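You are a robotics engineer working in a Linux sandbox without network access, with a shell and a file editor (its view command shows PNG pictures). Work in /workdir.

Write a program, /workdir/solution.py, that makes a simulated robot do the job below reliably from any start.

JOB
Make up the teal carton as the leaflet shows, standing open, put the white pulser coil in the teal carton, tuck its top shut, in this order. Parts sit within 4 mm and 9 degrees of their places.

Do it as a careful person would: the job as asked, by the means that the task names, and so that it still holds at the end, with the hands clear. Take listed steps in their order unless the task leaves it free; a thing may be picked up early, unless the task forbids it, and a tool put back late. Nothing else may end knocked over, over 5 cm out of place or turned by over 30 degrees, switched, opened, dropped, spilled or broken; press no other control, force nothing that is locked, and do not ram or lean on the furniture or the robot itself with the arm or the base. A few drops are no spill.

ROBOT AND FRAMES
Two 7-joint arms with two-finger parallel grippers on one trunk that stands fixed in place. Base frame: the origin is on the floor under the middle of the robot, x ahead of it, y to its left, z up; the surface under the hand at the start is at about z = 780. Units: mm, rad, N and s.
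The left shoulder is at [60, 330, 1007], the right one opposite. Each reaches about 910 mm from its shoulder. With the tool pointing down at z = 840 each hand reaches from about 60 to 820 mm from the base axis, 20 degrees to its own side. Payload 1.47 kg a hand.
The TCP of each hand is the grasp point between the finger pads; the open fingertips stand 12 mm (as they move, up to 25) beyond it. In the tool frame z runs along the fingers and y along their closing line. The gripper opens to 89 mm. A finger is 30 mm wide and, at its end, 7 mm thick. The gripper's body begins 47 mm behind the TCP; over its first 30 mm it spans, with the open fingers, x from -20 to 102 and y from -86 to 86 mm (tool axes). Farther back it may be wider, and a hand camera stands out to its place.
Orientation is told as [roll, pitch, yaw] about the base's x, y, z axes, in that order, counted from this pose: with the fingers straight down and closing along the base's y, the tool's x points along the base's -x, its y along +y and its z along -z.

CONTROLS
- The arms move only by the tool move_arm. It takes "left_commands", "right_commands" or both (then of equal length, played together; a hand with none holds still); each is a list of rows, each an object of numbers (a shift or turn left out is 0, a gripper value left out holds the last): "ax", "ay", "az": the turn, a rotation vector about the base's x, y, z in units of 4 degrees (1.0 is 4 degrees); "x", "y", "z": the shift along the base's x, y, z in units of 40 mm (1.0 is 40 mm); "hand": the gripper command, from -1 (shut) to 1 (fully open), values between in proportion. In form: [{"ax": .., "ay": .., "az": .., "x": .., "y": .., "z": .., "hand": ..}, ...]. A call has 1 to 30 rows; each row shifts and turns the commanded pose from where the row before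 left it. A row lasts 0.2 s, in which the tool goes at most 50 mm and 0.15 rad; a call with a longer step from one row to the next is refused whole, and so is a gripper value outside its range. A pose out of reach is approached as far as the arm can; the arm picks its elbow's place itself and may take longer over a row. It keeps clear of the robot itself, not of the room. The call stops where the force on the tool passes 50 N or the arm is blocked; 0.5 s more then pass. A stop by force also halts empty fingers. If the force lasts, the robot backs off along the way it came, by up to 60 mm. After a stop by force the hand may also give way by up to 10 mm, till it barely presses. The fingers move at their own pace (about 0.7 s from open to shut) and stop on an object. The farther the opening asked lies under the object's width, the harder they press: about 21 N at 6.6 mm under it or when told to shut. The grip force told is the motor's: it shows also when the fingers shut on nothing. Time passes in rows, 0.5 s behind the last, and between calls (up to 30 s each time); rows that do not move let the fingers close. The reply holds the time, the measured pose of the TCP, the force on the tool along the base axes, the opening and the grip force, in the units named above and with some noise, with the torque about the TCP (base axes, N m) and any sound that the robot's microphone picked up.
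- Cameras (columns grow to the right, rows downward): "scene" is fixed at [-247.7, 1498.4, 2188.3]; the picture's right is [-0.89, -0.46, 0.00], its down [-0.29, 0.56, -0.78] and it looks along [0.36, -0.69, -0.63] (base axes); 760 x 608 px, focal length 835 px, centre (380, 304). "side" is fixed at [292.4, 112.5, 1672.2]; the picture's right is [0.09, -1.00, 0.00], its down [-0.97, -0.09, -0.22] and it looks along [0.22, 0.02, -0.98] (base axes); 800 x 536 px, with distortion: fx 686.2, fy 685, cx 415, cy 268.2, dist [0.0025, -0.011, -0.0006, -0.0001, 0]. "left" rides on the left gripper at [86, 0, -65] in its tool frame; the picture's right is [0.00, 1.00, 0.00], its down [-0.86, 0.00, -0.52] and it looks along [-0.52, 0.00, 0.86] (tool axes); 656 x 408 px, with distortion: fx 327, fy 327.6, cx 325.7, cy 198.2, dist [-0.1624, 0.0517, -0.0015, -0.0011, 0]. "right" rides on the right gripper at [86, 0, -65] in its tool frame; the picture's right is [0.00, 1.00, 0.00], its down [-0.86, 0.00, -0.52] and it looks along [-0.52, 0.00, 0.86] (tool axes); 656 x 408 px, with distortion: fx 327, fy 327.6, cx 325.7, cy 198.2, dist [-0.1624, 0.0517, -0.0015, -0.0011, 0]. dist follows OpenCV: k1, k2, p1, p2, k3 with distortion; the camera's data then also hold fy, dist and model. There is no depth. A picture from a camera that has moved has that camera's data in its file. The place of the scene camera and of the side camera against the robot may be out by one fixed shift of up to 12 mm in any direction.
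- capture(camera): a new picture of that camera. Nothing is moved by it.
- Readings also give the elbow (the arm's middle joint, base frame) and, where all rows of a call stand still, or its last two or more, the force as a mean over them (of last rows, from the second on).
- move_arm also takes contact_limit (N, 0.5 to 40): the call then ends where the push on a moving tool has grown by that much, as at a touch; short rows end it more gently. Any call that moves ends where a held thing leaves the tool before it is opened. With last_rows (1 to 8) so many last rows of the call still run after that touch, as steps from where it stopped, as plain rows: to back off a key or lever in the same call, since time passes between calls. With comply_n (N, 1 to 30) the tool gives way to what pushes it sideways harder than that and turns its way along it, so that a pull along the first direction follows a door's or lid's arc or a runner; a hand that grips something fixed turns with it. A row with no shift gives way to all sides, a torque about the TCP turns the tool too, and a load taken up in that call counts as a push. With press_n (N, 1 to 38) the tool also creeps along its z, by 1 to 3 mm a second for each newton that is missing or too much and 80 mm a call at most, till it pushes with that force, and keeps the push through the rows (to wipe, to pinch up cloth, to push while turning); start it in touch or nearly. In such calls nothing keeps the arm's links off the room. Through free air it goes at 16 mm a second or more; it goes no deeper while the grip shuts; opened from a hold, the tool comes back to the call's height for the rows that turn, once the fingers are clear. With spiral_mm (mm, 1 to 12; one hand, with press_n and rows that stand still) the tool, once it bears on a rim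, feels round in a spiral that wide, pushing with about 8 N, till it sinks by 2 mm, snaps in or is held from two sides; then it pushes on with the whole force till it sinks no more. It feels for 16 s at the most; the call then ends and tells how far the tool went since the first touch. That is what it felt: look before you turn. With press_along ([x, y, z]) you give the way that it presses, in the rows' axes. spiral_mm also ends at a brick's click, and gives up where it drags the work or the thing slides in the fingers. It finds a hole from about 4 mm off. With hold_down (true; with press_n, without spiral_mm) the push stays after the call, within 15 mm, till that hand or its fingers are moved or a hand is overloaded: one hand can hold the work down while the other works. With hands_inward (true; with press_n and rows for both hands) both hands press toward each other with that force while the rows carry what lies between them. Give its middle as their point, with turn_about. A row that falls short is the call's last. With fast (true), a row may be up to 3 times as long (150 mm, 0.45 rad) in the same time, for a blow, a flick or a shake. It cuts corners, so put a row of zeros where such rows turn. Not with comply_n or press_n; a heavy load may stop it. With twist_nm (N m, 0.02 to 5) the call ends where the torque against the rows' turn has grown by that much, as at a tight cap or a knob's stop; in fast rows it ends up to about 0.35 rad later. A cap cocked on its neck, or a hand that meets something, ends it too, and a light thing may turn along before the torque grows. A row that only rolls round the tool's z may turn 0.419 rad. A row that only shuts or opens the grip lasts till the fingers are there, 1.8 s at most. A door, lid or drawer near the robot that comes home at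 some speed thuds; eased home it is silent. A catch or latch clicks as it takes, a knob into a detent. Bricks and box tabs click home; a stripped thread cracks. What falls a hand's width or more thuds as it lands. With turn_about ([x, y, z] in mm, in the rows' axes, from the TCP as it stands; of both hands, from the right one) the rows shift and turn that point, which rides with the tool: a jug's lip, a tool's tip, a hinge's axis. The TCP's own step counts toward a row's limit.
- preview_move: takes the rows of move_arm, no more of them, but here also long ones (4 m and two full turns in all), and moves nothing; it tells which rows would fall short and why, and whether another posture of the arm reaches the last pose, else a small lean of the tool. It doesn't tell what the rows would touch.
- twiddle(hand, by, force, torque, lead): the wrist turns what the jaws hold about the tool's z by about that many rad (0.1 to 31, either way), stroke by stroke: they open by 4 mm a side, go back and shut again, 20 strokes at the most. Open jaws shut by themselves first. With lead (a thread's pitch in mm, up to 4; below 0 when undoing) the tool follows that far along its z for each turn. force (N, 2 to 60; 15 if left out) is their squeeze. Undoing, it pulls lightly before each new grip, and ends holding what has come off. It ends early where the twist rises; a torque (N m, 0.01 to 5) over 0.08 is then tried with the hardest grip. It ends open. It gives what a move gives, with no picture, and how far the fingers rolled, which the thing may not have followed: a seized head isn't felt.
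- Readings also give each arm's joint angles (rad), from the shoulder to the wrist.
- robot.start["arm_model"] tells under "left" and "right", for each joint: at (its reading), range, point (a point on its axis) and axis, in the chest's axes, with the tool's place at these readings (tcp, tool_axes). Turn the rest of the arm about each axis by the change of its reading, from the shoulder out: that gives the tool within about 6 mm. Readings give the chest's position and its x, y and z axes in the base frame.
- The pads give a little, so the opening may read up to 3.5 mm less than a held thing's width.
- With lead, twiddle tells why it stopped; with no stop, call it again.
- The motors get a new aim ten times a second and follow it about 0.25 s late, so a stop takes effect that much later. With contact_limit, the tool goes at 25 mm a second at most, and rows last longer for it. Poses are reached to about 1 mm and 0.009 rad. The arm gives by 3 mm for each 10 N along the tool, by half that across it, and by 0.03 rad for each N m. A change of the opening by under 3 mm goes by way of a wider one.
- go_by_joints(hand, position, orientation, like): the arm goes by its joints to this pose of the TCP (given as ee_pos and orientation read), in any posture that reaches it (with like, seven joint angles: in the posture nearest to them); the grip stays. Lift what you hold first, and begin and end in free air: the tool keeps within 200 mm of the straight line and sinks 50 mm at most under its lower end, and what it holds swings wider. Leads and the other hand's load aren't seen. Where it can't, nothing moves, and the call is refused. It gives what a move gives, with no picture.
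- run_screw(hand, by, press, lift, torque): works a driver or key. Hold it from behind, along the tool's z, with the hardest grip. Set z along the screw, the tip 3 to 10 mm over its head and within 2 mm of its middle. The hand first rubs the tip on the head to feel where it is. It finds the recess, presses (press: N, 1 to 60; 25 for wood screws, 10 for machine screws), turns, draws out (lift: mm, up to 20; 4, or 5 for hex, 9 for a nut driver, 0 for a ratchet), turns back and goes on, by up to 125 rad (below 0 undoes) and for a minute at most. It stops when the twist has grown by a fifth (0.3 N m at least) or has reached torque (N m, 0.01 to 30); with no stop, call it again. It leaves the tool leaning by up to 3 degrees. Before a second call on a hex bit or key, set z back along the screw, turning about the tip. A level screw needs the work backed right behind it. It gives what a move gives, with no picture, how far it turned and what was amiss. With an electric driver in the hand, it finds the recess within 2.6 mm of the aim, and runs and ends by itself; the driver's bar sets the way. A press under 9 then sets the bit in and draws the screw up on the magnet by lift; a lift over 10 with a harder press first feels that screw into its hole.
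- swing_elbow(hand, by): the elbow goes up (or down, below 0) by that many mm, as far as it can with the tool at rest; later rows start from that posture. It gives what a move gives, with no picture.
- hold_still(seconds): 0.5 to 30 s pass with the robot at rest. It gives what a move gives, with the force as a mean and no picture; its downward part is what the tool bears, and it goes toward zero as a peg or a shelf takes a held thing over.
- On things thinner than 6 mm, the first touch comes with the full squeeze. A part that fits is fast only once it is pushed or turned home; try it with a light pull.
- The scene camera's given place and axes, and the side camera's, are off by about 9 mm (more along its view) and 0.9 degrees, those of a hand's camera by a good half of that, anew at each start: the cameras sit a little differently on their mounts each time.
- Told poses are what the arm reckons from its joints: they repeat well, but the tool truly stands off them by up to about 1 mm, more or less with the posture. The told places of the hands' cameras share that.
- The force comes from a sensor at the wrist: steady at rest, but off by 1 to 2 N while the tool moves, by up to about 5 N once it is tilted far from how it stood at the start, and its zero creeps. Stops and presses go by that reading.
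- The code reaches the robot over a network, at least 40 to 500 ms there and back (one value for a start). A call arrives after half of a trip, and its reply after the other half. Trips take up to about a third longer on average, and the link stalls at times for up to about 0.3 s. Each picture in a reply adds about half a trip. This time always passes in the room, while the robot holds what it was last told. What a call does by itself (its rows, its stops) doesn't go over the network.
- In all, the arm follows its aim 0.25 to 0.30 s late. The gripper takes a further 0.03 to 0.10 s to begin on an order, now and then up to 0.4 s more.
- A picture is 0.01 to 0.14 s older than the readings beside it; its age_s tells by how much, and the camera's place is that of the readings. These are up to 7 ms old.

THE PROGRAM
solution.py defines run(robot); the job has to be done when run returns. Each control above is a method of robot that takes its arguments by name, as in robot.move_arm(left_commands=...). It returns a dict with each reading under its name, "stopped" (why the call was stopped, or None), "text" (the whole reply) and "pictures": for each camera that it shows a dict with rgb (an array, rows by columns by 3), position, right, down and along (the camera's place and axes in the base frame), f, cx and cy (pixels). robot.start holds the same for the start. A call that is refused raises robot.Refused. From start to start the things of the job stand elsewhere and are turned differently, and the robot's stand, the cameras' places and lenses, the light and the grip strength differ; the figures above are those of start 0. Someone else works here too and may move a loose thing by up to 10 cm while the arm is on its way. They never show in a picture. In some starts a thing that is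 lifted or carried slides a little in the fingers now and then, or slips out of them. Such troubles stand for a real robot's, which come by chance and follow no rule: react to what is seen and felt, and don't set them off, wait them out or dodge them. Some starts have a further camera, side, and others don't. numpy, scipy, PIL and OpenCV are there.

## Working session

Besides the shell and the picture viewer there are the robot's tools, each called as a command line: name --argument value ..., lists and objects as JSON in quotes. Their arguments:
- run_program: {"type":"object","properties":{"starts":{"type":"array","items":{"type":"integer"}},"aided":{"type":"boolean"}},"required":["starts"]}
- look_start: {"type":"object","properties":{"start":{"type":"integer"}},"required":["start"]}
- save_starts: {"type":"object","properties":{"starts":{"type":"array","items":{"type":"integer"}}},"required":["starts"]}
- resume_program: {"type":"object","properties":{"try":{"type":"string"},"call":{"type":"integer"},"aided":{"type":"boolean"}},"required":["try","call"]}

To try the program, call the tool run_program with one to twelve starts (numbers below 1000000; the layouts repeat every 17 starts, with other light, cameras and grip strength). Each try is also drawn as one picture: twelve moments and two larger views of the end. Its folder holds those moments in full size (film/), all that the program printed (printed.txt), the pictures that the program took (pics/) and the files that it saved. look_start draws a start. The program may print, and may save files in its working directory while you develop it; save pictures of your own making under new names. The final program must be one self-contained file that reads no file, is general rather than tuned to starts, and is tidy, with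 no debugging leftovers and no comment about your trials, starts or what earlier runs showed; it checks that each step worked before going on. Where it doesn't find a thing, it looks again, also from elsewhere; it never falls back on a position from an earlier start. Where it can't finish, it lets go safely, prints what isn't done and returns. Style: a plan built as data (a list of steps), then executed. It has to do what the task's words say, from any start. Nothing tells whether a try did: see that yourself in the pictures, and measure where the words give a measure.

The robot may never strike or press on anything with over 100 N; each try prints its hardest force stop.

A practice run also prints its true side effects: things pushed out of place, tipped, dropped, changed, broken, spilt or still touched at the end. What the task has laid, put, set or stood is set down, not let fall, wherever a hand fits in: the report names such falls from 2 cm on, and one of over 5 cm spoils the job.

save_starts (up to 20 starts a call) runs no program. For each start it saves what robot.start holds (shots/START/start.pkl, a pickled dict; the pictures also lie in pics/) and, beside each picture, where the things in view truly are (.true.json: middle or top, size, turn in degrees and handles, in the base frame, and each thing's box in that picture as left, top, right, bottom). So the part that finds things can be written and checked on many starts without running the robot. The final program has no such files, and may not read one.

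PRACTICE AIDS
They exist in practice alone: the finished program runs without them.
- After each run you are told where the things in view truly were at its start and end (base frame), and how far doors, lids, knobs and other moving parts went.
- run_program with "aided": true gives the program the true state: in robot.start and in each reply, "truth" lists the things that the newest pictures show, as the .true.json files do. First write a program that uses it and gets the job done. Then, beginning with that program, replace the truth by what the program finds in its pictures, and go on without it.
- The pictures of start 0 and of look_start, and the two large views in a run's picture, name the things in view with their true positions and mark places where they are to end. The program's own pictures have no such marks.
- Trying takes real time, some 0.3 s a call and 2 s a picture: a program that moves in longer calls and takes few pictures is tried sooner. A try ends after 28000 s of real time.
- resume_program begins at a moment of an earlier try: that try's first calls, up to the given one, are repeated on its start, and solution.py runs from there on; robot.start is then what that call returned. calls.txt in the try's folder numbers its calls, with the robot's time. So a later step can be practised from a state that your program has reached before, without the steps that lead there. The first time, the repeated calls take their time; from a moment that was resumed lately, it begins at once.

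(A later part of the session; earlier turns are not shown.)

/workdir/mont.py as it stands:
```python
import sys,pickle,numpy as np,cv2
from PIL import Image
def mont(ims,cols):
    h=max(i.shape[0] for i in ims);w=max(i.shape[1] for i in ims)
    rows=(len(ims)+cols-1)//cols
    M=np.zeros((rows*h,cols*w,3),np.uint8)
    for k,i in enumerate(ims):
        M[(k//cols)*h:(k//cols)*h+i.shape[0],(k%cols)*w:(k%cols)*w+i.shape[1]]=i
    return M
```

```bash
cd /workdir && cat src/c_see.py
```

```text
# ---------------------------------------------------------------- pictures

class View:
    """A hand camera's picture, freed of distortion and colour cast, with the camera's place."""

    def __init__(self, picture, mount):
        self.mount = mount             # shared by all views of one camera
        axes = np.column_stack([picture[name] for name in ("right", "down", "along")])
        self.told = pose(Rotation.from_matrix(axes).as_matrix(), picture["position"])
        lens = np.array([[picture["f"], 0, picture["cx"]],
                         [0, picture.get("fy", picture["f"]), picture["cy"]], [0, 0, 1]])
        raw = np.asarray(picture["rgb"], np.float32)
        pale = raw[(raw.min(2) > np.maximum(0.6 * raw.max(2), 60)) & (raw.max(2) < 250)]
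        if len(pale) > 1000:
            raw = raw / np.median(pale / pale.mean(1, keepdims=True), 0)
        border = 40
        self.lens = lens + np.outer((border, border, 0), Z)
        self.size = (raw.shape[1] + 2 * border, raw.shape[0] + 2 * border)
        maps = cv2.initUndistortRectifyMap(lens, np.array(picture.get("dist", [0.0] * 5), float),
                                           None, self.lens, self.size, cv2.CV_32FC1)
        self.rgb = cv2.remap(raw, *maps, cv2.INTER_LINEAR, borderMode=cv2.BORDER_REPLICATE)
        self.valid = cv2.remap(np.ones(raw.shape[:2], np.float32), *maps, cv2.INTER_NEAREST)
        self.blue = cv2.GaussianBlur(self.rgb[..., 2] - self.rgb[..., 0], (0, 0), 0.8)
        self.tint = self.blue / (cv2.GaussianBlur(self.rgb.max(2), (0, 0), 0.8) + 25)
        self.ink = np.clip((self.tint - 0.1) / 0.2, 0, 1) * self.valid

    @property
    def camera(self):
        return self.told @ nudge(self.mount)

    def project(self, points):
        rays = apply(inv(self.camera), points) @ self.lens.T
        return rays[..., :2] / np.maximum(rays[..., 2:], 1)

    def on_level(self, pixel, height):
        """The point at that height which a pixel shows."""
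        ray = self.camera[:3, :3] @ np.linalg.solve(self.lens, np.r_[pixel, 1])
        return self.camera[:3, 3] + ray * (height - self.camera[2, 3]) / min(ray[2], -1e-3)

    def flatten(self, image, F, reach, scale):
        """The image as seen square on the plane z = 0 of the frame F, scale pixels to the mm."""
        steps = np.arange(-round(reach * scale), round(reach * scale) + 1) / scale
        x, y = np.meshgrid(steps, steps)
        return sample(image, self.project(apply(F, np.dstack([x, y, 0 * x]))))


def disc(radius):
    return cv2.getStructuringElement(cv2.MORPH_ELLIPSE, (2 * radius + 1, 2 * radius + 1))


def sample(image, pixels):
    grid = np.float32(pixels).reshape(len(pixels), -1, 2)
    return cv2.remap(image, grid, None, cv2.INTER_LINEAR).reshape(pixels.shape[:-1] + image.shape[2:])


def finger_miss(views, T, gap):
    """How much longer than they are the fingers look, with the TCP at T in the last view."""
    misses = []
    for side in (-1, 1):
        tip = inv(views[-1].told) @ T @ pose(frame(X, Y), (15, side * (gap / 2 + 4), finger_length(gap) - BEVEL))
        shade = sum(view.flatten(np.log(view.rgb.mean(2) + 15), view.told @ tip, 5, 6)[:, 21:40].mean(1)
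                    for view in views)
        misses.append(np.argmax(shade[6:] - shade[:-6]) / 6 - 4.5)
    return np.mean(misses)


# ---------------------------------------------------------------- the carton in pictures

@dataclass(frozen=True)
class Carton:
    """Where the carton is and how it is folded; an end is the angles of lid, tuck and dust flaps."""
    K: np.ndarray
    corner: float = 90
    top: tuple = (0, 0, 0)
    bottom: tuple = (0, 0, 0)

    def changed(self, by):
        """The carton shifted (3 values), turned (3), sheared (1), with top and bottom folded (2 each)."""
        return Carton(self.K @ nudge(by), self.corner + by[6],
                      tuple(self.top + np.r_[by[7:9], 0]), tuple(self.bottom + np.r_[by[9:11], 0]))

    def panels(self):
        """Corners of all panels, anticlockwise from outside, and which of them are printed."""
        corners, printed = [], []

        def add(F, outline, ink):
            corners.append(apply(F, [(x, y, CARD) for x, y in outline]))
            printed.append(ink)

        def strip(start, end, root, tip):
            return [(root[0], start), (root[1], start), (tip[1], end), (tip[0], end)]

        slant = rot(Y, self.corner) @ Z
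        front = pose(frame(X, -Z), HALF * slant)
        side = pose(frame(np.cross(slant, Y), slant), HALF * Z)
        half_turn, upside_down, full = pose(rot(Y, 180)), pose(rot(Z, 180)), (-HALF, HALF)
        back, label = half_turn @ front, half_turn @ side
        add(front, strip(-HALF, HALF, full, full), True)
        add(back, strip(-HALF, HALF, full, full), True)
        add(side, strip(-21.4, 21.4, full, full), True)
        for quarter, (end, width) in enumerate(2 * ((21.4, HALF), (HALF, 21.4))):
            add(label @ pose(rot(Z, 90 * quarter)), strip(16.8, end, (-16.8, 16.8), (-width, width)), True)
        add(label, strip(-16.8, 16.8, (-16.8, 16.8), (-16.8, 16.8)), False)
        for wall, turn, (lid, tuck, flap) in ((back, BASE, self.top), (front, upside_down, self.bottom)):
            F = wall @ turn @ pose(rot(X, -lid), (0, 22.5, 0))
            root, tip = (8.9, 15.7) if wall is back else (HALF, HALF)
            add(F, strip(0, LID, (-HALF, root), (-HALF, tip)), True)
            add(F, strip(0, LID, (root, HALF), (tip, HALF)), False)
            add(F @ pose(rot(X, -tuck), (0, LID, 0)), strip(0, TUCK, (-20.8, 20.8), (-19, 19)), True)
            for root in (side, label):
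                F = root @ turn @ pose(rot(X, -flap), (0, 21.6, 0))
                add(F, strip(0, FLAP, (-21, 21), (-18, 18)), False)
        return apply(self.K, corners), np.array(printed)


class Outline:
    """Points along the border of the print, as far as one view shows it."""

    def __init__(self, view, carton):
        self.view = view
        corners, printed = carton.panels()
        pixels = view.project(corners)
        depth = np.linalg.norm(corners.mean(1) - view.camera[:3, 3], axis=1)
        along = np.roll(pixels, -1, 1) - pixels
        inked = printed & ((pixels[..., 0] * along[..., 1] - pixels[..., 1] * along[..., 0]).sum(1) < 0)
        owner = np.zeros(view.size[::-1], np.float32)
        for i in np.argsort(-depth):
            cv2.fillConvexPoly(owner, np.int32(pixels[i].clip(-4e3, 4e3) * 16),
                               float(i + 1 if inked[i] else 0), shift=4)
        lengths = np.linalg.norm(np.roll(corners, -1, 1) - corners, axis=2)
        spots = np.array([(i, j, t) for i in range(len(corners)) for j in range(4)
                          for t in np.arange(3.5, lengths[i, j] - 3, 2) / lengths[i, j]])
        self.panel, self.edge, self.part = spots[:, 0].astype(int), spots[:, 1].astype(int), spots[:, 2:]
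        way = along[self.panel, self.edge]
        self.normal = way[:, ::-1] * (-1, 1) / (np.linalg.norm(way, axis=1, keepdims=True) + 1e-9)
        probes = self.across(self.pixels(corners), np.array([-1.2, 2.0, 4.0]))
        owners = sample(owner, probes.round())
        keep = (owners[:, 0] == self.panel + 1) & (owners[:, 1:].max(1) == 0)
        keep &= sample(view.valid, probes).min(1) > 0.99
        for name in ("panel", "edge", "part", "normal"):
            setattr(self, name, getattr(self, name)[keep])

    def points(self, corners):
        start, end = corners[self.panel, self.edge], corners[self.panel, (self.edge + 1) % 4]
        return start + (end - start) * self.part

    def pixels(self, corners):
        return self.view.project(self.points(corners))

    def across(self, pixels, steps):
        return pixels[..., None, :] + self.normal[:, None] * steps[:, None]

    def contrast(self, pixels, width):
        """How much more ink lies just inside these places than just outside, from -1 to 1."""
        inside, outside = (sample(self.view.ink, pixels + self.normal * way) for way in (-width, width))
        return (inside - outside).mean(-1)

    def seek(self, corners, reach):
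        """Where the print ends, searched that many pixels across the border; and whether it does."""
        pixels = self.pixels(corners)
        steps = np.arange(-reach - 2, reach + 2.1, 0.5)
        probes = self.across(pixels, steps)
        blue, tint = sample(self.view.blue, probes), sample(self.view.tint, probes)
        red = sample(self.view.rgb[..., 0], probes)
        fall = blue[:, :-4] - blue[:, 4:]
        fall += np.minimum(0.5 * abs(red[:, :-4] - red[:, 4:]), 2 * np.maximum(fall, 0))
        rows = np.arange(len(pixels))
        best = 2 + np.argmax(fall[:, 2:-2] * (1 - 0.5 * (steps[4:-4] / reach) ** 2), 1)
        before, peak, after = (fall[rows, best + k] for k in (-2, 0, 2))
        offset = steps[best + 2] + 0.5 * (after - before) / np.maximum(2 * peak - before - after, 1e-3)
        found = (peak >= np.maximum(before, after)) & (peak > 4)
        found &= tint[rows, best - 2] - tint[rows, np.minimum(best + 6, len(steps) - 1)] > 0.08
        return pixels + self.normal * (offset * found)[:, None], found


def fit(views, carton, doubt, calibrate=None, reach=16):
    """Bring the carton's model onto the pictures. doubt tells how far each value of
    Carton.changed may be off; calibrate is a camera's mount that is to be solved as well.
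    Returns the carton and the share of its border that the pictures confirm."""
    doubt = np.r_[doubt, np.zeros(11 - len(doubt)), MOUNT_DOUBT if calibrate is not None else []]
    free = np.flatnonzero(doubt)
    values = np.r_[np.zeros(11), calibrate if calibrate is not None else []]

    def model(trial):
        if calibrate is not None:
            calibrate[:] = trial[11:]
        return carton.changed(trial)

    def misses(trial):
        corners = model(trial).panels()[0]
        return np.concatenate([((o.pixels(corners) - aim) * o.normal).sum(1)
                               for o, (aim, _) in zip(outlines, targets)])

    for reach in np.geomspace(reach, 2, 10).round():
        outlines = [o for o in (Outline(view, model(values)) for view in views) if len(o.panel)]
        if not outlines:
            return carton, 0.0
        corners = model(values).panels()[0]
        targets = [o.seek(corners, reach) for o in outlines]
        found = np.concatenate([ok for _, ok in targets])
        miss = misses(values)
        slopes = np.column_stack([(misses(values + 0.1 * np.eye(len(values))[i]) - miss) / 0.1 for i in free])
        step = np.zeros(len(free))
        for _ in range(5):
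            weight = found / (1 + ((miss + slopes @ step) / (reach / 3)) ** 2) / 4
            prior = doubt[free] ** -2.0
            step = -np.linalg.solve(slopes.T * weight @ slopes + np.diag(prior),
                                    slopes.T * weight @ miss + prior * values[free])
        values[free] += step
    return model(values), float(np.mean(found & (abs(miss + slopes @ step) < 1.5)))


def search(view, cartons, reach, step):
    """Slide each of these cartons over the table; returns the score and the carton that match best."""
    steps = np.arange(-reach, reach + 1e-6, step)
    moves = np.array([(x, y, 0) for x in steps for y in steps])
    best = (0.0, cartons[0])
    for carton in cartons:
        outline = Outline(view, carton)
        if len(outline.panel) < 20:
            continue
        points = outline.points(carton.panels()[0])
        width = step * view.lens[0, 0] / np.linalg.norm(points.mean(0) - view.camera[:3, 3])
        scores = outline.contrast(view.project(points + moves[:, None]), max(width, 2))
        if scores.max() > best[0]:
            best = (scores.max(), replace(carton, K=shift(carton.K, moves[scores.argmax()])))
    return best


def folds(view, carton, end):
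    """The carton with the lid and tuck of one end at the angles that the picture shows."""
    def evidence(trial):
        outline = Outline(view, trial)
        if not len(outline.panel):
            return 0
        return (outline.contrast(outline.pixels(trial.panels()[0]), 2.5) - 0.35) * len(outline.panel)

    dust = getattr(carton, end)[2]
    best = max((replace(carton, **{end: (lid, tuck, dust)})
                for lid in range(-75, 31, 3) for tuck in range(0, 131, 13)), key=evidence)
    doubt = np.zeros(11)
    doubt[FOLDS[end]] = 4, 12
    return fit([view], best, doubt, reach=5)[0]


def patches(view, height):
    """Middles of the strongly coloured patches that are about as large as the carton."""
    vivid = cv2.morphologyEx(np.uint8((view.tint > 0.3) * view.valid), cv2.MORPH_CLOSE, disc(3))
    _, _, stats, middles = cv2.connectedComponentsWithStats(vivid)
    for area, middle in zip(stats[1:, cv2.CC_STAT_AREA], middles[1:]):
        point = view.on_level(middle, height)
        scale = np.linalg.norm(point - view.camera[:3, 3]) / view.lens[0, 0]
        if 300 < area * scale ** 2 < 20000 and np.linalg.norm(point[:2]) < 900:
            yield point


def lying(place, yaw, corner, floor=TABLE + REST):
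    """The carton lying on its front if it is flat, else on its label, opened by that angle."""
    tip = 90 if corner < 15 else 90 - corner
    height = floor + CARD + HALF * np.sin(np.radians(corner))
    return Carton(pose(rot(Z, yaw) @ rot(Y, tip), [*place[:2], height]), corner)


# ---------------------------------------------------------------- the coil in pictures

def spot_coil(view, F, reach, count=1):
    """The best matches of the coil's two copper pins and the stud between them in the plane z = 0
    of the frame F, as pairs of a score and a frame whose x runs through the pins."""
    scale = 1 if reach > 60 else 3
    rgb = cv2.GaussianBlur(view.flatten(view.rgb * view.valid[..., None], F, reach, scale), (0, 0), 0.9 * scale)
    light = rgb.max(2) + 25
    copper = np.maximum(rgb @ np.float32([1, -0.7, -0.3]) / light, -0.03)

    def around(image, offset):
        return [cv2.warpAffine(image, np.c_[np.eye(2), way * scale * offset[:2]], image.shape[::-1],
                               borderMode=cv2.BORDER_REPLICATE) for way in (1, -1)]

    best, angle = np.full(copper.shape, -1.0), np.zeros(copper.shape)
    for yaw in np.arange(0, 180, 15 if scale == 1 else 3):
        along, aside, _ = rot(Z, yaw).T
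        pins = around(copper, PIN * along)
        plain = np.max(around(copper, 7 * aside) + [copper], 0)
        white = np.minimum(*around(light, 7 * aside))
        score = 0.7 * np.minimum(*pins) + 0.15 * sum(pins) - plain
        score *= 1 + 3 * np.clip(1 - light / white, 0, 0.35)
        angle[score > best] = yaw
        best = np.maximum(best, score)
    matches = []
    for _ in range(count):
        row, column = np.unravel_index(best.argmax(), best.shape)
        place = np.r_[(np.array([column, row]) - len(best) // 2) / scale, 0]
        matches.append((best[row, column], F @ pose(rot(Z, angle[row, column]), place)))
        cv2.circle(best, (int(column), int(row)), 30 * scale, -1, -1)
    return matches


# ---------------------------------------------------------------- the table in pictures

class TableMap:
    """How far each place on the table is from its edges and from the tall things on it."""
    F, REACH, SCALE = pose(p=(550, 0, TABLE)), 450, 0.5

    def __init__(self, views, blank):
        cells = np.mgrid[:2 * round(self.REACH * self.SCALE) + 1, :2 * round(self.REACH * self.SCALE) + 1]
        places = (np.dstack(cells[::-1]) - self.cell(blank)) / self.SCALE
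        away = np.linalg.norm(places, axis=2)
        free, tall, slopes = np.zeros(away.shape, bool), np.zeros(away.shape, bool), np.zeros(places.shape)
        for view in views:
            seen = view.flatten(view.valid, self.F, self.REACH, self.SCALE) > 0.99
            rgb = view.flatten(cv2.GaussianBlur(view.rgb, (0, 0), 1), self.F, self.REACH, self.SCALE)
            light = rgb.mean(2) + 15
            hue = (rgb - rgb.mean(2, keepdims=True)) / light[..., None]
            steep = cv2.morphologyEx(np.log(light), cv2.MORPH_GRADIENT, disc(1))
            plain = seen & (steep < 0.09) & (light > 75) & (np.ptp(hue, axis=2) < 0.2)
            plain = cv2.morphologyEx(np.uint8(plain), cv2.MORPH_OPEN, disc(6))
            labels = cv2.connectedComponents(plain)[1]
            votes = np.bincount(labels.ravel(), (plain * light ** 2 * (away < 160)).ravel())
            free |= (labels == votes.argmax()) & (plain > 0)
            redness = (hue[..., 0] - hue[..., 1]) * (seen & (light > 35) & (away > 95))
            leaflet, box = (cv2.morphologyEx(np.uint8(mask), cv2.MORPH_OPEN, disc(9))
                            for mask in (redness < -0.1, redness > 0.2))
            tall |= ((leaflet > 0) & ~free) | (cv2.dilate(box, disc(12)) > 0)
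            slope = np.dstack(np.gradient(np.log(rgb[..., 2] + 15))[::-1]) * seen[..., None]
            slopes += slope / np.maximum(np.linalg.norm(slope, axis=2, keepdims=True), 0.06)
        top = cv2.morphologyEx(np.uint8(free | (away < 40)), cv2.MORPH_CLOSE, disc(25))
        _, yaw, behind_front = max((self.edge(places, slopes, yaw) for yaw in range(-60, 61)), key=lambda e: e[0])
        behind_left = self.edge(places, slopes * (places @ rot(Z, yaw)[:2, 0] < 130)[..., None], yaw - 90)[2]
        self.to_edge = cv2.distanceTransform(top * behind_front * behind_left, cv2.DIST_L2, 5) / self.SCALE
        self.to_tall = cv2.distanceTransform(np.uint8(~tall), cv2.DIST_L2, 5) / self.SCALE

    @staticmethod
    def edge(places, slopes, yaw):
        """The clearest line across that heading where floor gives way to table, short of the blank:
        its strength, the heading, and the cells behind it."""
        way = rot(Z, yaw)[:2, 0]
        ahead = places @ way
        strength, lines = np.histogram(ahead, np.arange(-330, -40, 2), weights=slopes @ way)
        strength = np.convolve(strength, (1, 2, 1), "same")
        return strength.max(), yaw, ahead > lines[strength.argmax()]

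    def cell(self, points):
        return (apply(inv(self.F), points)[..., :2] + self.REACH) * self.SCALE

    def at(self, distances, points):
        return sample(distances, self.cell(np.reshape(points, (-1, 3))))
```

```bash
cd /workdir && sed -n 1,290p src/d_job.py
```

```text
# ---------------------------------------------------------------- the job

def holder_grip(pitch, tip):
    """The left TCP in the carton frame: fingers on front and back, the hand pitched toward the top."""
    return tips(BASE, rot(X, -pitch) @ frame(-Z, Y), tip, SIDE)[0]


def across(lean=0, away=0):
    """The right hand in an end frame, closing across the lid's hinge; it leans toward the
    tuck's side and away from the left hand."""
    return rot(X, -away) @ frame(rot(Y, lean) @ -Z, Y)


def facing(point, distance, yaw, lean=0, aside=0):
    """A hand that points at a place from that far, leaning toward its camera's side and across."""
    R = rot(Z, yaw) @ rot(Y, lean) @ rot(X, aside) @ down(0)
    return pose(R, point - R @ (25, 0, distance))


ALONG = frame(-Z, -X)                  # the right hand closing along the lid's hinge
CARRY, STEADY = holder_grip(15, (0, -2, -4)), holder_grip(25, (0, -2, 9))
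UPRIGHT = pose(frame(Y, -X))           # the carton on its spot, the top lid's hinge away from the robot
INVERTED = pose(rot(X, -90))
STATION = 170                          # the carton is made up this high over the table
SHOULDER = {"left": np.array([60, 330]), "right": np.array([60, -330])}
PARKING = {"left": (pose(down(0), (380, 380, 1110)), (0.3, 0.15, 0.05, 2.0, 0.0, 1.0, 0.4)),
           "right": (pose(down(0), (400, -300, 1100)), (0.7, 0.2, 0.0, 1.6, 0.0, 1.3, 0.5))}


class Job:
    def __init__(self, robot):
        self.link = Link(robot)
        self.left, self.right = Arm(self.link, "left"), Arm(self.link, "right")
        self.views = [View(robot.start["pictures"][arm.side], arm.mount)
                      for arm in (self.right, self.left) if arm.side in robot.start["pictures"]]
        self.carton = None             # as last seen
        self.rest = self.table = self.coil = self.spot = self.station = None
        self.grip = CARRY              # the left TCP in the carton frame
        self.E = None                  # the end being worked on
        self.lean = 0                  # of the hand that holds the coil

    def park(self, arm):
        arm.hover(shift(arm.aim, (0, 0, max(1000 - arm.aim[2, 3], 0))))
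        arm.swing(*PARKING[arm.side])

    def look_around(self):
        """Pictures of the table from one place after another."""
        self.park(self.right)
        for yaw, place in ((0, (530, -20)), (30, (520, 170)), (-20, (560, -140)), (-70, (520, 30))):
            yield self.right.look(facing(np.r_[place, TABLE], 215, yaw, -22, 15 * (place[1] > 100)))

    # ------------------------------------------------------------ finding things

    def find_blank(self):
        for view in chain(self.views, self.look_around()):
            matches = [search(view, [lying(place, yaw, 6) for yaw in range(0, 360, 10)], 24, 4)
                       for place in patches(view, TABLE + REST)]
            score, blank = max(matches, key=lambda match: match[0], default=(0, None))
            if score > 0.45:
                self.carton, share = fit([view], blank, (1, 5, 5, 6, 0, 0, 0, 3))
                if share > 0.6:
                    self.park(self.left)
                    return
        raise Setback("the flat carton is not in sight")

    def calibrate(self, arm, poses):
        """Solve the place of a hand's camera, and that of the blank, from several views of it."""
        views = [arm.look(T) for T in poses]
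        blank, share = fit(views, self.carton, (0.5, 12, 12, 4, 1, 1, 1, 3), arm.mount, reach=40)
        if share < 0.6:
            arm.mount[:] = 0
            self.views = []
            self.park(arm)
            raise Setback("the flat carton is not where it was", "find the blank")
        arm.mount[:3] -= finger_miss(views, arm.pose, arm.gap) * arm.pose[:3, 2] @ views[-1].told[:3, :3]
        self.carton = fit(views, blank, (2, 2, 2, 1, 1, 1, 1, 3), reach=4)[0]

    def survey(self):
        place, arm = self.carton.K[:3, 3], self.right
        toward = heading(place[:2] - SHOULDER["right"])
        self.park(arm)
        way = rot(Z, toward) @ rot(Y, -30) @ -Z
        poses = [pose(frame(way, rot(Z, toward + yaw) @ X), place - 150 * way) for yaw in (-95, -10, 75)]
        self.calibrate(arm, poses)
        self.rest = level(self.carton.K)
        self.park(arm)
        views = self.views[:1] + list(islice(self.look_around(), 2))
        self.table = TableMap(views, place)
        self.find_coil(views)
        self.choose_spot()
        self.park(arm)

    def find_coil(self, views=()):
        """Pick out likely places in wide views, and look at each from close by."""
        arm, seen = self.right, []
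        rest = apply(self.rest, [(x, 0, PIN_TOP) for x in (-25, 0, 25)])
        for view in chain(views, self.look_around()):
            for score, F in spot_coil(view, pose(p=(550, 0, TABLE + PIN_TOP)), 330, 12):
                place = F[:3, 3]
                if score < 0.06 or self.table.at(self.table.to_edge, place)[0] < 15:
                    continue
                if all(np.linalg.norm(place - other) > 25 for other in chain(seen, rest)):
                    seen.append(place)
                    toward = heading(place[:2] - SHOULDER["right"])
                    score, F = spot_coil(arm.look(facing(place, 135, toward, -18)), pose(p=place), 30)[0]
                    if score > 0.14:
                        self.coil = F
                        return
        raise Setback("the coil is not in sight")

    def choose_spot(self):
        """The place for the carton that leaves both hands the most room, near the rest, and the
        station: a place in the air near it where the right hand reaches well."""
        def lack(have, need):
            return np.maximum(need - have, 0)

        places = np.array([(x, y, TABLE) for x in range(455, 720, 6) for y in range(-250, 250, 6)])
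        rest = apply(self.rest, [(x, y, 0) for x in (-40, 0, 45) for y in (-22, 22)])
        reach = {side: np.linalg.norm(places[:, :2] - SHOULDER[side], axis=1) for side in SHOULDER}
        table, options = self.table, []
        for yaw in (-8, -2, 5, 14, 23):
            R = rot(Z, yaw)
            near = (np.r_[rest, [self.coil[:3, 3]]] - places[:, None]) @ R
            apart = np.linalg.norm(near[..., :2], axis=2)
            lane = np.hypot(lack(55, abs(near[..., 0])), lack(70, abs(near[..., 1] - 90)))
            hemmed = 5 * lack(table.at(table.to_edge, places), 40) + 5 * lack(750, reach["left"])
            for behind, need in ((-100, 66), (-80, 75), (0, 112), (100, 80), (200, 45), (300, 15)):
                hemmed += 2 * lack(table.at(table.to_tall, places + R @ Y * behind), need)
            cost = hemmed + 5 * lack(645, reach["right"])
            cost += 3 * lack(apart[:, :-1].min(1), 75) + 3 * lack(lane[:, :-1].min(1), 8)
            cost += 2 * lack(apart[:, -1], 95) + 2 * lack(lane[:, -1], 22)
            cost += 1.5 * lack(self.coil_grips(places, R @ X)[1].max(0), 18)
            cost += 0.03 * np.linalg.norm(places - self.rest[:3, 3], axis=1) + 0.1 * abs(yaw - 12)
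            spot = places[cost.argmin()]
            aloft = hemmed + 20 * lack(585, reach["right"]) + 0.1 * np.linalg.norm(places - spot, axis=1)
            options.append((cost.min(), pose(R, spot), pose(R, places[aloft.argmin()] + STATION * Z)))
        _, self.spot, self.station = min(options, key=lambda option: option[0])

    # ------------------------------------------------------------ opening the blank

    def sight_blank(self):
        place, yaw = self.carton.K[:3, 3], heading(self.carton.K[:3, 1])
        self.park(self.left)
        self.calibrate(self.left, [facing(place, 115, turn, lean)
                                   for turn, lean in ((yaw - 170, -18), (yaw - 85, -18), (yaw, 12), (yaw, -15))])

    def open_blank(self):
        """Squeeze the blank by its folded edges and bend it past square, so that it stays open."""
        arm, R = self.left, down(90)

        def near_finger(x, z, lean):
            return tips(W, rot(Y, -lean) @ R, (x, 0, z), OPEN, -1)

        def both(x, z, lean, gap):
            leaning = rot(Y, -lean) @ R
            return tips(W, leaning, np.array([x, 0, z]) + 10.5 * leaning[:, 2], gap)

        W = level(self.carton.K)
        arm.hover(near_finger(-48, 90, 12), near_finger(-48, 40, 12))
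        for last in (False, True):
            blank, share = fit([arm.look()], self.carton, (1, 4, 4, 3, 1, 1, 3, 3))
            if share < 0.4 or np.linalg.norm((blank.K - self.carton.K)[:3, 3]) > 4:
                self.views = []
                raise Setback("the flat carton has moved", "find the blank")
            if not last:
                arm.move(near_finger(-48, 8, 12), step=5, contact_limit=3)
        arm.move(near_finger(-40, 8, 12), near_finger(-40, 8, 3.5), near_finger(-40, 10, -2.5), step=5, turn=0.03)
        arm.grip(37)
        arm.attempt(both(26, 58.5, 8, 37), step=30, turn=0.1)
        arm.attempt(both(18.8, 54.6, 22, 37), step=10)
        self.link.wait(1)
        arm.move(both(19, 50, 22, 48), both(17, 46, 20, 58), both(14, 44, 12, 68), both(14, 44, 0, 76),
                 step=10, turn=0.05)
        self.link.wait(1)
        self.carton = lying(apply(W, (14, 0, 0)), heading(W[:3, 0]), 90)
        arm.hover(shift(arm.aim, 45 * Z))

    def lift_tube(self):
        arm = self.left
        place, yaw = self.carton.K[:3, 3], heading(self.carton.K[:3, 1]) - 90
        views = [arm.look((facing(place, 95, yaw + 90, 10, aside), 76)) for aside in (-28, 0)]
        guesses = [lying(place, yaw + turn, corner) for turn in (-16, -8, 0, 8, 16) for corner in (6, 30, 50, 70, 90, 110)]
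        tube = search(views[0], guesses, 30, 3)[1]
        self.carton, share = fit(views, tube, (5, 5, 3, 2, 10, 5, 12, 6, 0, 6))
        if share < 0.5 or abs(self.carton.corner - 90) > 25:
            self.views = []
            raise Setback("the carton has not stayed open", "find the blank")
        T = pose(rot(Z, heading(self.carton.K[:3, 1]) - 90), self.carton.K[:3, 3]) @ CARRY
        arm.move(shift(T, 25 * Z), T, step=15)
        self.take_hold(CARRY)
        arm.move(shift(T, 40 * Z), step=10)
        arm.hover(shift(T, 70 * Z), self.station @ INVERTED @ CARRY)

    # ------------------------------------------------------------ the carton in the left hand

    def take_hold(self, grip):
        self.left.grip(38)
        self.grip, self.left.load = grip, SIDE - 1
        if not SIDE - 4 < self.left.gap < SIDE + 4:
            raise Setback("the left hand has not got the carton")

    @property
    def held(self):
        """Where the carton should be, going by the left hand."""
        return self.left.pose @ inv(self.grip)

    def inspect(self, end, doubt=(1.5, 3, 3, 3, 1, 1, 4)):
        """Look at the held carton's label side; returns the view, and how far the carton is off its place."""
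        arm, K = self.right, self.held
        view = arm.look(tips(K @ ENDS[end], across(away=20), (0, 15, 80), arm.opening))
        self.carton, share = fit([view], replace(self.carton, K=K), doubt)
        self.E = self.carton.K @ ENDS[end]
        if share < 0.4:
            raise Setback("the carton is not seen in the left hand")
        off = inv(K) @ self.carton.K
        return view, off[:3, 3], np.degrees(rotvec(off[:3, :3]))

    def reseat(self, grip, pinch):
        """Take the carton by its sides, and let the left hand grip it anew: that squares it."""
        left, right, end = self.left, self.right, ENDS["bottom"]
        K = self.held
        seen = apply(inv(K), self.carton.K[:3, 3])
        E = K @ pose(p=seen * (0, 1, 1)) @ end
        right.hover(tips(E, ALONG, (0, 0, 75), 60))
        right.move(tips(E, ALONG, (0, 0, 30), 60), tips(E, ALONG, (0, 0, -8.5), SIDE)[0], step=15)
        right.grip(pinch)
        left.grip(54)
        right.move(tips(left.pose @ inv(grip) @ end, ALONG, (0, 0, -8.5), SIDE)[0], step=3, turn=0.05)
        try:
            self.take_hold(grip)
        finally:
            right.grip(58)
            right.back_off(85, step=20)

    def square(self):
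        self.right.hover(tips(self.held @ ENDS["bottom"], across(away=20), (0, 60, 120), 60))
        self.inspect("bottom", (1.5, 5, 5, 6, 1, 1, 10))
        self.reseat(CARRY, 43)
        self.carton = replace(self.carton, corner=90)
        _, off, turn = self.inspect("bottom")
        if abs(self.carton.corner - 90) > 2.5 or abs(off).max() > 4 or abs(turn).max() > 4:
            raise Setback("the carton is not square in the hand")

    def roll(self, way, K):
        left, right = self.left, self.right
        right.hover(shift(right.aim, (0, -120, 40)))
        left.hover(left.aim @ pose(rot(Z, 90 * way)), self.station @ K @ STEADY)

    def turn_over(self):
        self.reseat(STEADY, 41)
        self.roll(1, UPRIGHT)
        _, off, turn = self.inspect("top")
        if abs(off).max() > 5 or abs(turn).max() > 5:
            self.roll(-1, INVERTED)
            self.inspect("bottom", (1.5, 5, 5, 6, 1, 1, 2))
            raise Setback("the carton has slid in the fingers")

    def stand(self):
        left, right = self.left, self.right
        K = shift(self.spot, (HALF + 1) * Z) @ UPRIGHT
        T = K @ self.grip
        right.hover(shift(right.aim, (0, -90, 20)))
        left.hover(shift(T, 45 * Z))
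        left.attempt(shift(T, 6 * Z), step=5, contact_limit=5)
        left.attempt(shift(T, -6 * Z), step=1, contact_limit=3.5)
        if left.pose[2, 3] > T[2, 3] + 10:
            left.hover(shift(T, 100 * Z))
            self.find_coil()
            self.choose_spot()
            self.park(right)
            raise Setback("something is in the way of the carton")
        self.carton = replace(self.carton, K=K)
        self.let_go()
        self.sight_standing()
        left.hover(shift(left.aim, self.spot[:3, :3] @ (0, 110, 110)))

    def let_go(self):
        """Open the left hand and draw it out level, from under the lid."""
        left = self.left
        left.load = 0
        left.grip(62)
        T = pose(left.aim[:3, :3], [*left.aim[:2, 3], (self.carton.K @ STEADY)[2, 3]])
        out = self.carton.K[:3, 2]
        left.hover(T, shift(T, 22 * out), shift(T, 45 * out + 8 * Z), step=8)

    def sight_standing(self):
        """Measure the free carton with both cameras; returns the two views."""
        K = self.carton.K
```

```bash
cd /workdir && sed -n 290,540p src/d_job.py; cat vt.py; cat ed.py
```

```text
        K = self.carton.K
        views = [self.left.look(shift(K @ STEADY, 30 * Z - 135 * (K @ STEADY)[:3, 2])),
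                 self.right.look(tips(K @ ENDS["top"], across(away=10), (0, 10, 75), self.right.opening))]
        carton, share = fit(views, self.carton, (4, 1, 4, 0.5, 5, 0.5))
        if share < 0.5:
            raise Setback("the carton does not stand where it was put")
        self.carton = carton
        return views

    def steady(self):
        left = self.left
        self.sight_standing()
        T = self.carton.K @ STEADY
        out = self.carton.K[:3, 2]
        left.hover((shift(T, 45 * out + 10 * Z), 62))
        left.move(shift(T, 18 * out), T, step=10)
        self.take_hold(STEADY)
        self.inspect("top", (1.5, 1, 3, 1, 1, 1))

    # ------------------------------------------------------------ the flaps of one end

    def trace(self, *stops, step):
        """Lead the right hand's fingertips through stops of lean, x, z, opening and finger."""
        self.right.move(*[tips(self.E, across(lean), (x, 0, z), gap, finger)
                          for lean, x, z, gap, finger in stops], step=step, turn=0.08)

    @property
    def fingertip(self):
        """The inner edge of the fingertip on the tuck's side, in the end frame."""
        arm = self.right
        return apply(inv(self.E) @ arm.pose, (0, arm.gap / 2, finger_length(arm.gap)))

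    def settle(self, x, z, within, lean=10):
        """Bring that fingertip to a place; the arm follows short moves only in steps."""
        for _ in range(5):
            self.right.hover(tips(self.E, across(lean), (x, 0, z), self.right.gap, 1)[0], step=4)
            miss = abs(self.fingertip - (x, 0, z))
            if miss[0] < within and miss[2] < 2 * within:
                return

    def crease(self, end):
        """Take the tuck between the fingers and swing the lid back under it, which bends the tuck in."""
        arm, hinge = self.right, np.array([-HALF, 0, 0.5])
        self.E = E = self.carton.K @ ENDS[end]
        arm.hover(tips(E, across(), hinge + 75 * Z, 16))
        arm.move(tips(E, across(), hinge + 45 * Z, 16), step=10)
        arm.grip(6.5)
        path = ((-12, 8, 6), (-25, 15, 6), (-38, 22, 6), (-50, 27, 5), (-61, 30, 3))
        arm.move(*[tips(E, across(lean), hinge + rot(Y, lid) @ Z * LID - across(lean) @ (0, aside, 2), 6.5, -1)
                   for lid, lean, aside in path], step=5)
        arm.grip(16)
        arm.back_off(50, step=8)
        self.carton = folds(arm.look(tips(E, across(), (-45, -15, 85), 16)), self.carton, end)

    def lay_back(self):
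        """Bend the top lid far back, out of the coil's and the fingers' way."""
        self.trace((22, -8, 60, 6.5, -1), (22, -12, 20, 6.5, -1), step=20)
        self.trace((22, -28, 12, 6.5, -1), (10, -38, 6, 6.5, -1), (-2, -43, 0.3, 6.5, -1), step=4)
        self.link.wait(2)
        self.trace((10, -38, 6, 6.5, -1), (22, -22, 16, 6.5, -1), (10, -10, 65, 16, -1), step=10)
        self.carton = replace(self.carton, top=(-60, *self.carton.top[1:]))

    def pinch_flaps(self):
        """Sweep both bottom dust flaps inward at once, and press them flat."""
        arm, E = self.right, self.E
        arm.hover(tips(E, ALONG, (3, 0, 60), 58))
        arm.move(tips(E, ALONG, (3, 0, 9), 58), step=15)
        arm.grip(8)
        arm.move(tips(E, ALONG, (3, 0, 3), 8), tips(E, ALONG, (3, 0, 0.8), 8), step=4)
        self.link.wait(2)
        arm.hover(tips(E, ALONG, (3, 0, 65), 8), step=15)
        self.carton = replace(self.carton, bottom=(*self.carton.bottom[:2], 60))
        self.inspect("bottom")

    def push_flaps(self):
        """Fold the top dust flaps one by one with a corner of the shut fingers."""
        arm = self.right

        def corner(away, y, z, side):
            R = across(away=away)
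            return tips(self.E, R, np.array([2, y, z]) + side * 15 * R[:, 0], 8)

        arm.hover(corner(0, 28, 45, 1), step=20)
        arm.move(corner(0, 28, 14, 1), step=10)
        arm.move(corner(0, 16, 11, 1), corner(0, 8, 6, 1), corner(0, 3, 0, 1), step=3)
        self.link.wait(1)
        arm.move(corner(0, 3, 35, 1), corner(35, -28, 32, -1), step=20)
        arm.move(corner(35, -28, 16, -1), step=6)
        arm.move(corner(35, -18, 13, -1), corner(35, -11, 7, -1), corner(35, -8, -1.5, -1), step=3)
        self.link.wait(2)
        arm.hover(corner(35, -8, 30, -1), tips(self.E, across(), (0, 0, 65), 8), step=15)
        self.carton = replace(self.carton, top=(*self.carton.top[:2], 60))
        self.inspect("top")

    def sight_end(self, end, lid, tuck):
        """Measure an end from where the right hand is, with its lid and tuck at about these angles."""
        doubt = np.r_[1.5, 1, 1, 1, 1, 1, 2, 0, 0, 0, 0]
        doubt[FOLDS[end]] = 5, 15
        guess = replace(self.carton, **{end: (lid, tuck, 80)})
        self.carton, share = fit([self.right.look()], guess, doubt, reach=10)
        self.E = self.carton.K @ ENDS[end]
        return share

    def bring_lid_over(self):
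        """One finger lifts the lid along its arc and tips it over while the other holds the dust flaps down."""
        self.trace((-4, -74, 58, 86, -1), step=25)
        self.right.grip(86)
        self.trace((-4, -74, -2, 86, -1), step=10)
        self.trace((-3, -63.8, 2.5, 79, -1), (-2, -60.5, 11, 79, -1), (0, -54.5, 19, 71, -1),
                   (0, -43.5, 26, 58, -1), (4, -26, 28, 42, -1), (12, 14, 3, 42, 1), step=5)
        self.trace((15, 14, 3, 30.5, 1), step=2.5)
        self.trace((13, -4, 22, 30.5, -1), (10, 0, 16.5, 34, -1), (3, -1, 10.8, 34, -1), step=4)

    def funnel(self):
        """One finger presses the lid down while the other guides the tuck, set further in each
        time until the tuck finds the opening; tells whether it has."""
        arm = self.right
        self.trace((3, -1.3, 10.8, 29, -1), (3, -1.3, 10.8, 24, -1), step=3)
        for x in (21.3, 20.75, 20.2, 19.65):
            self.settle(x, 6.2, 0.35)
            rest = arm.force[2]
            arm.move(shift(arm.aim, (2.4 - self.fingertip[2]) * Z), step=1.5)
            note(f'F{arm.force[2] - rest:.1f}')
            self.trace((2.5, max(x + 0.3, 21), 2.4, 24, 1), step=1.5)
            note(f'F{arm.force[2] - rest:.1f}')
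            if arm.force[2] - rest < 2.5:
                return True
            self.trace((10, x + 0.3, 6.2, 24, 1), step=3)
        return False

    def unbend(self):
        """Lead the lid back by the tuck's edge, and push that edge outward: the tuck opens again."""
        self.trace((5, 26, 12, 30, 1), (0, 26, 50, 30, 1), (0, 33, 45, 6.5, -1), (0, 33, 3, 6.5, -1), step=10)
        path = ((0, 20, 3), (0, 12, 8), (0, 3.5, 21), (3, -12.7, 30), (8, -31, 30), (12, -45, 23),
                (15, -53, 13.5), (15, -65, 20.5))
        self.trace(*[(lean, x + 7, z, 6.5, -1) for lean, x, z in path], step=5)
        self.link.wait(1)
        self.trace((15, -50, 25, 6.5, -1), (5, -35, 65, 6.5, -1), step=10)

    def tuck(self, end):
        arm = self.right
        self.bring_lid_over()
        self.sight_end(end, 64, getattr(self.carton, end)[1])
        arm.clicked = False
        if not self.funnel():
            self.unbend()
            self.carton = replace(self.carton, **{end: (-45, 70, 80)})
            self.inspect(end)
            raise Setback("the tuck has not found the opening")
        self.trace((5, 25, 2.5, 24, 1), (3, 5, 4, 24, -1), (0, 6, 1, 24, -1), step=2)
        self.trace((0, 8, 60, 24, -1), step=15)
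        self.carton = replace(self.carton, **{end: (90, 90, 90)})
        view = self.inspect(end, (1.5, 1.5, 2, 2, 1, 1, 2))[0]
        beyond = view.flatten(view.ink, self.carton.K @ ENDS[end] @ pose(p=(HALF + 7, 0, 1)), 4, 1)
        if not arm.clicked or beyond.mean() > 0.3:
            raise Setback("the tuck has not gone in", "give up")

    # ------------------------------------------------------------ the coil

    def coil_grips(self, middles, toward_lid):
        """Ways to take the coil by its sides, as yaw and lean, and the room that each leaves
        beside a carton standing at each of these places."""
        def distance(points, others):
            return np.linalg.norm((points[:, None] - others)[..., :2], axis=2).min(0)

        first = wrap(heading(self.coil[:3, 0]) + 30, 180) - 30
        ways, rooms = [(yaw, lean) for lean in (0, -12) for yaw in (first, first + 180) if yaw < 175], []
        for yaw, lean in ways:
            T = pose(rot(Z, yaw) @ rot(Y, lean) @ down(0), self.coil[:3, 3])
            fingers = apply(T, [(0, y, 0) for y in (-38, -15, 15, 38)])
            body = apply(T, [(102, 0, -62), (60, 0, -62), (0, 60, -62), (0, -60, -62)])
            room = np.minimum(distance(fingers, middles) - 50,
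                              distance(np.r_[fingers, body], middles + 45 * toward_lid) - 44)
            clear = self.table.at(self.table.to_tall, body).min() - 8
            rooms.append(np.minimum(room, min(2 * clear, 20)) + 0.4 * lean - 0.01 * abs(yaw + 70))
        return ways, np.array(rooms)

    def pick_coil(self):
        arm = self.right
        arm.hover(shift(arm.aim, 25 * Z))
        ways, rooms = self.coil_grips(self.carton.K[None, :3, 3], -self.carton.K[:3, 0])
        yaw, self.lean = ways[rooms.argmax()]
        R = rot(Z, yaw) @ rot(Y, self.lean) @ down(0)
        floor = self.coil[:3, 3] - PIN_TOP * Z
        self.turn_to(yaw, tips(BASE, R, floor + 110 * Z, 40))
        for height, slack in ((50, 8), (9, 2.5)):
            stopped = arm.attempt(tips(BASE, R, floor + height * Z, 40), step=12, contact_limit=4 if height < 20 else 40)
            score, F = spot_coil(arm.look(), self.coil, 30)[0]
            off = inv(self.coil) @ F
            if score < (0.07 if np.linalg.norm(off[:3, 3]) < slack else 0.14):
                arm.hover(shift(arm.aim, 90 * Z))
                self.turn_to(0, pose(down(0), arm.aim[:3, 3] + 40 * Z))
                self.find_coil()
                raise Setback("the coil has been moved")
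            self.coil = F
            floor = F[:3, 3] - PIN_TOP * Z
            if stopped or np.linalg.norm(off[:3, 3]) > slack or abs(wrap(heading(off[:3, 0]), 180)) > 10:
                arm.hover(shift(arm.aim, 70 * Z))
                raise Setback("the coil is not between the fingers")
        arm.grip(14)
        if abs(arm.gap - COIL_WIDE) > 3:
            raise Setback("the fingers have missed the coil")
        arm.load = COIL_WIDE - 1
        arm.hover(shift(arm.aim, 30 * Z), shift(arm.aim, 85 * Z))

    def turn_to(self, yaw, waypoint):
        """Bring the right hand to a waypoint, turning the way that its wrist allows."""
        arm, T = self.right, waypoint[0] if isinstance(waypoint, tuple) else waypoint
        now = wrap(heading(arm.aim[:3, 0]) - 30) + 30
        between = [pose(down((now + yaw) / 2), (arm.aim + T)[:3, 3] / 2)] if abs(now - yaw) > 150 else []
        arm.hover(*between, waypoint)

    def put_coil(self):
        arm, E = self.right, self.carton.K @ ENDS["top"]
        R = across(away=self.lean)
        self.turn_to(heading(E[:3, 1]), tips(E, R, (0, 0, 55), COIL_WIDE)[0])
        pins = pose(p=apply(arm.pose, finger_length(COIL_WIDE) * Z) + (PIN_TOP - 9) * Z)
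        score, F = spot_coil(arm.look(), pins, 12)[0]
        if arm.gap < COIL_WIDE - 4:
            raise Setback("the coil is not in the fingers", "give up")
        slid = E[:3, 1] @ (F - pins)[:3, 3] * (score > 0.08)
        for height in (30, 20):
            arm.hover(tips(E, R, (0, -slid, height), COIL_WIDE)[0], step=15)
        arm.attempt(tips(E, R, (0, -slid, -4.5), COIL_WIDE)[0], step=4, contact_limit=3)
        arm.load = 0
        arm.grip(COIL_WIDE + 4)
        arm.hover(shift(arm.aim, 25 * Z), shift(arm.aim, 70 * Z), step=8)
        view = arm.look(tips(E, across(), (0, -30, 60), arm.opening))
        score, F = spot_coil(view, pose(p=E[:3, 3] * (1, 1, 0) + (TABLE + PIN_TOP + 2) * Z), 12)[0]
        self.coil = F
        if score < 0.08:
            raise Setback("the coil is not seen in the carton", "give up")

    def finish(self):
        self.let_go()
        self.sight_standing()
        self.right.hover(shift(self.right.aim, 60 * Z))

    def clear_hands(self):
        arm = self.right
        if not arm.load:
            arm.attempt(shift(arm.pose, 60 * Z), step=15)

    def give_up(self):
        pass
# offline vision helpers
import json,glob,os,sys,time
from mont import *
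for f in ('a_geom','b_arm','c_see','d_job'):exec(compile(open(f'/workdir/src/{f}.py').read(),f,'exec'))
np.set_printoptions(precision=1,suppress=True,linewidth=150)
src=open('/workdir/x_job.py').read();exec(src[src.index('SHORT='):src.index('def holder_grip')])
def shot(n,cam):
    d=pickle.load(open(f'shots/{n}/start.pkl','rb'));tr=[]
    for c in ('left','right','scene'):tr+=json.load(open(f'shots/{n}/pics/000_{c}.true.json'))['things']
    return View(d['pictures'][cam],np.zeros(6)),tr
def saved(run,tag):
    o=[]
    for f in sorted(glob.glob(f'runs/{run}*/d_*_{tag}.pkl')):
        d=pickle.load(open(f,'rb'));d['name']=f[5:].replace('/d_',' ').replace('_start',':')[:-4];o.append(d)
    return o
def trueW(tr):
    g=parts(tr)['G'];R=rot(Z,g['yaw']+180);p=np.array(g['top'])+R@[-22,20.55,0];p[2]=TABLE;return pose(R,p)
def u8(im): 
    im=np.clip(im,0,255).astype(np.uint8);return np.ascontiguousarray(np.dstack([im]*3) if im.ndim==2 else im)
def label(im,t): cv2.putText(im,str(t),(2,12),0,.45,(255,255,0),1);return im
def show(ims,cols): Image.fromarray(mont(ims,cols)).save('v/a.png')
def draw(v,c,half=110,sc=2):
    o=Outline(v,c);cs=c.panels()[0];px=o.pixels(cs);aim,ok=o.seek(cs,3) if len(px) else (px,[])
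    m=v.project(c.K[:3,3]).round().astype(int);im=cv2.copyMakeBorder(u8(v.rgb),half,half,half,half,0);m=np.clip(m,0,np.array(v.size)-1)
    im=cv2.resize(im[m[1]:m[1]+2*half,m[0]:m[0]+2*half],None,fx=sc,fy=sc,interpolation=cv2.INTER_CUBIC)
    f=lambda p:tuple(int(round(x)) for x in ((p-m+half+.5)*sc-.5))
    for p,a,k in zip(px,aim,ok):cv2.circle(im,f(p),1,(255,0,0) if not k else (255,255,0),-1)
    return im
def err(K,T): D=inv(T)@K;return np.r_[D[:3,3],np.degrees(rotvec(D[:3,:3]))]
def trueC(tr):
    p=parts(tr);K=true_pose(p);g=lambda k:p[k]['now'] if k in p else 0
    return None if K is None else Carton(K,p['S']['now'] if 'S' in p else 90,(g('TL'),g('TT'),(g('TD1')+g('TD2'))/2),(g('BL'),g('BT'),(g('BD1')+g('BD2'))/2))
def V(d): return View(d['pic'],d['mount'].copy())
def C(d): return Carton(**d['carton'])
class Ed:
    def __init__(s,f): s.p=f'/workdir/src/{f}.py';s.s=open(s.p).read()
    def rep(s,a,b):
        assert s.s.count(a)==1,(s.s.count(a),a);s.s=s.s.replace(a,b);return s
    def cut(s,a,b,new):
        i=s.s.index(a);j=s.s.index(b,i+1) if b else len(s.s);s.s=s.s[:i]+new+s.s[j:];return s
    def save(s): open(s.p,'w').write(s.s)
```

resume_program --try "049_start9" --call 133 --aided true

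```text
start 9: the program ran to its end; ended at 329 s after 61 calls; force stops 0; side effects: teal carton is still touched; teal carton  back is still touched; picture: runs/050_start9/film.png
truly, at the start (base frame, mm): white pulser coil middle [530.0, 56.0, 790.0], turned 94.0 degrees; teal carton top [571.0, 212.0, 819.0], turned 171.0 degrees; back box flap middle [565.0, -194.0, 915.0], turned to -18.0 degrees (shut 90.0, open -18.0); top tuck middle [542.0, 311.0, 802.0], turned to 0.0 degrees (shut 90.0, open 0.0); top lid middle [538.0, 283.0, 802.0], turned to 0.0 degrees (shut 90.0, open 0.0); carton panel middle [531.0, 239.0, 802.0], turned to 6.0 degrees (shut 0.0, open 90.0); side panel middle [531.0, 239.0, 799.0], turned to 6.0 degrees (shut 0.0, open 90.0); top far-side dust flap middle [578.0, 265.0, 800.0], turned to 0.0 degrees (shut 90.0, open 0.0); carton panel middle [574.0, 233.0, 800.0], turned to 6.0 degrees (shut 0.0, open 90.0); bottom label-side dust flap middle [524.0, 208.0, 799.0], turned to -0.0 degrees (shut 90.0, open 0.0); left box flap middle [456.0, -280.0, 912.0], turned to -18.0 degrees (shut 90.0, open -18.0); sealed carton middle [495.0, -233.0, 850.0], turned 0.0 degrees; blank rest middle [555.0, 236.0, 789.0], turned -99.0 degrees; sealed carton middle [542.0, -233.0, 850.0], turned 0.0 degrees; bottom far-side dust flap middle [570.0, 200.0, 799.0], turned to 0.0 degrees (shut 90.0, open 0.0); bottom lid middle [567.0, 189.0, 796.0], turned to -0.0 degrees (shut 90.0, open 0.0)
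truly, at the end (base frame, mm): teal carton middle [452.0, 143.0, 803.0], turned -68.0 degrees; white pulser coil middle [474.0, 150.0, 792.0], turned 112.0 degrees; teal carton top [473.0, 151.0, 783.0], turned -68.0 degrees; carton panel middle [465.0, 172.0, 803.0], turned to 90.9 degrees (shut 0.0, open 90.0); top far-side dust flap middle [470.0, 162.0, 827.0], turned to 80.6 degrees (shut 90.0, open 0.0); bottom far-side dust flap middle [468.0, 161.0, 781.0], turned to 89.3 degrees (shut 90.0, open 0.0); carton panel middle [494.0, 160.0, 803.0], turned to 90.9 degrees (shut 0.0, open 90.0); top label-side dust flap middle [476.0, 140.0, 823.0], turned to 100.0 degrees (shut 90.0, open 0.0); bottom lid middle [473.0, 151.0, 780.0], turned to 90.0 degrees (shut 90.0, open 0.0); bottom tuck middle [492.0, 158.0, 787.0], turned to 101.4 degrees (shut 90.0, open 0.0); top lid middle [481.0, 155.0, 843.0], turned to 39.5 degrees (shut 90.0, open 0.0); bottom label-side dust flap middle [478.0, 141.0, 781.0], turned to 89.4 degrees (shut 90.0, open 0.0); top tuck middle [465.0, 148.0, 853.0], turned to 112.3 degrees (shut 90.0, open 0.0); side panel middle [481.0, 130.0, 803.0], turned to 90.9 degrees (shut 0.0, open 90.0); blank rest middle [556.0, 235.0, 789.0], turned -99.0 degrees; carton leaflet middle [744.0, 62.0, 913.0], turned -92.0 degrees
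truly, parts that move: back box flap turns from 90 (shut) to -18 (open) degrees: -18 at the start, -18 to -18 on the way, -18 at the end; top tuck turns from 90 (shut) to 0 (open) degrees: 0 at the start, 0 to 112.3 on the way, 112.3 at the end; top lid turns from 90 (shut) to 0 (open) degrees: 0 at the start, -91.6 to 76.4 on the way, 39.5 at the end; carton panel turns from 0 (shut) to 90 (open) degrees: 6 at the start, 6 to 6 on the way, 6 at the end; side panel turns from 0 (shut) to 90 (open) degrees: 6 at the start, 6 to 133.8 on the way, 90.9 at the end; top far-side dust flap turns from 90 (shut) to 0 (open) degrees: 0 at the start, 0 to 100 on the way, 80.6 at the end; carton panel turns from 0 (shut) to 90 (open) degrees: 6 at the start, 6 to 6 on the way, 6 at the end; bottom label-side dust flap turns from 90 (shut) to 0 (open) degrees: -0 at the start, -0 to 98.3 on the way, 89.4 at the end
133 pick_coil: coil err [-0.3  0.7]
141 put_coil: in K [ -0.4 -11.5  -1.8] 0.0 0 seen [0.1 0.2] -62/73/0/-0 90/101/89/90
170 tuckt: [V q0.80 was [0.6,-0.9,-0.6,0.0] true [0.3,0.5,1.1,-0.1] 67/72 67/74/86/100 S91] 21.3:66/91 F0.5 F2.7 20.8:65/110 F0.6 F1.8
tuck the top shut: the tuck has not gone in
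Not done: tuck the top shut, let go
calls 194 t 328
```

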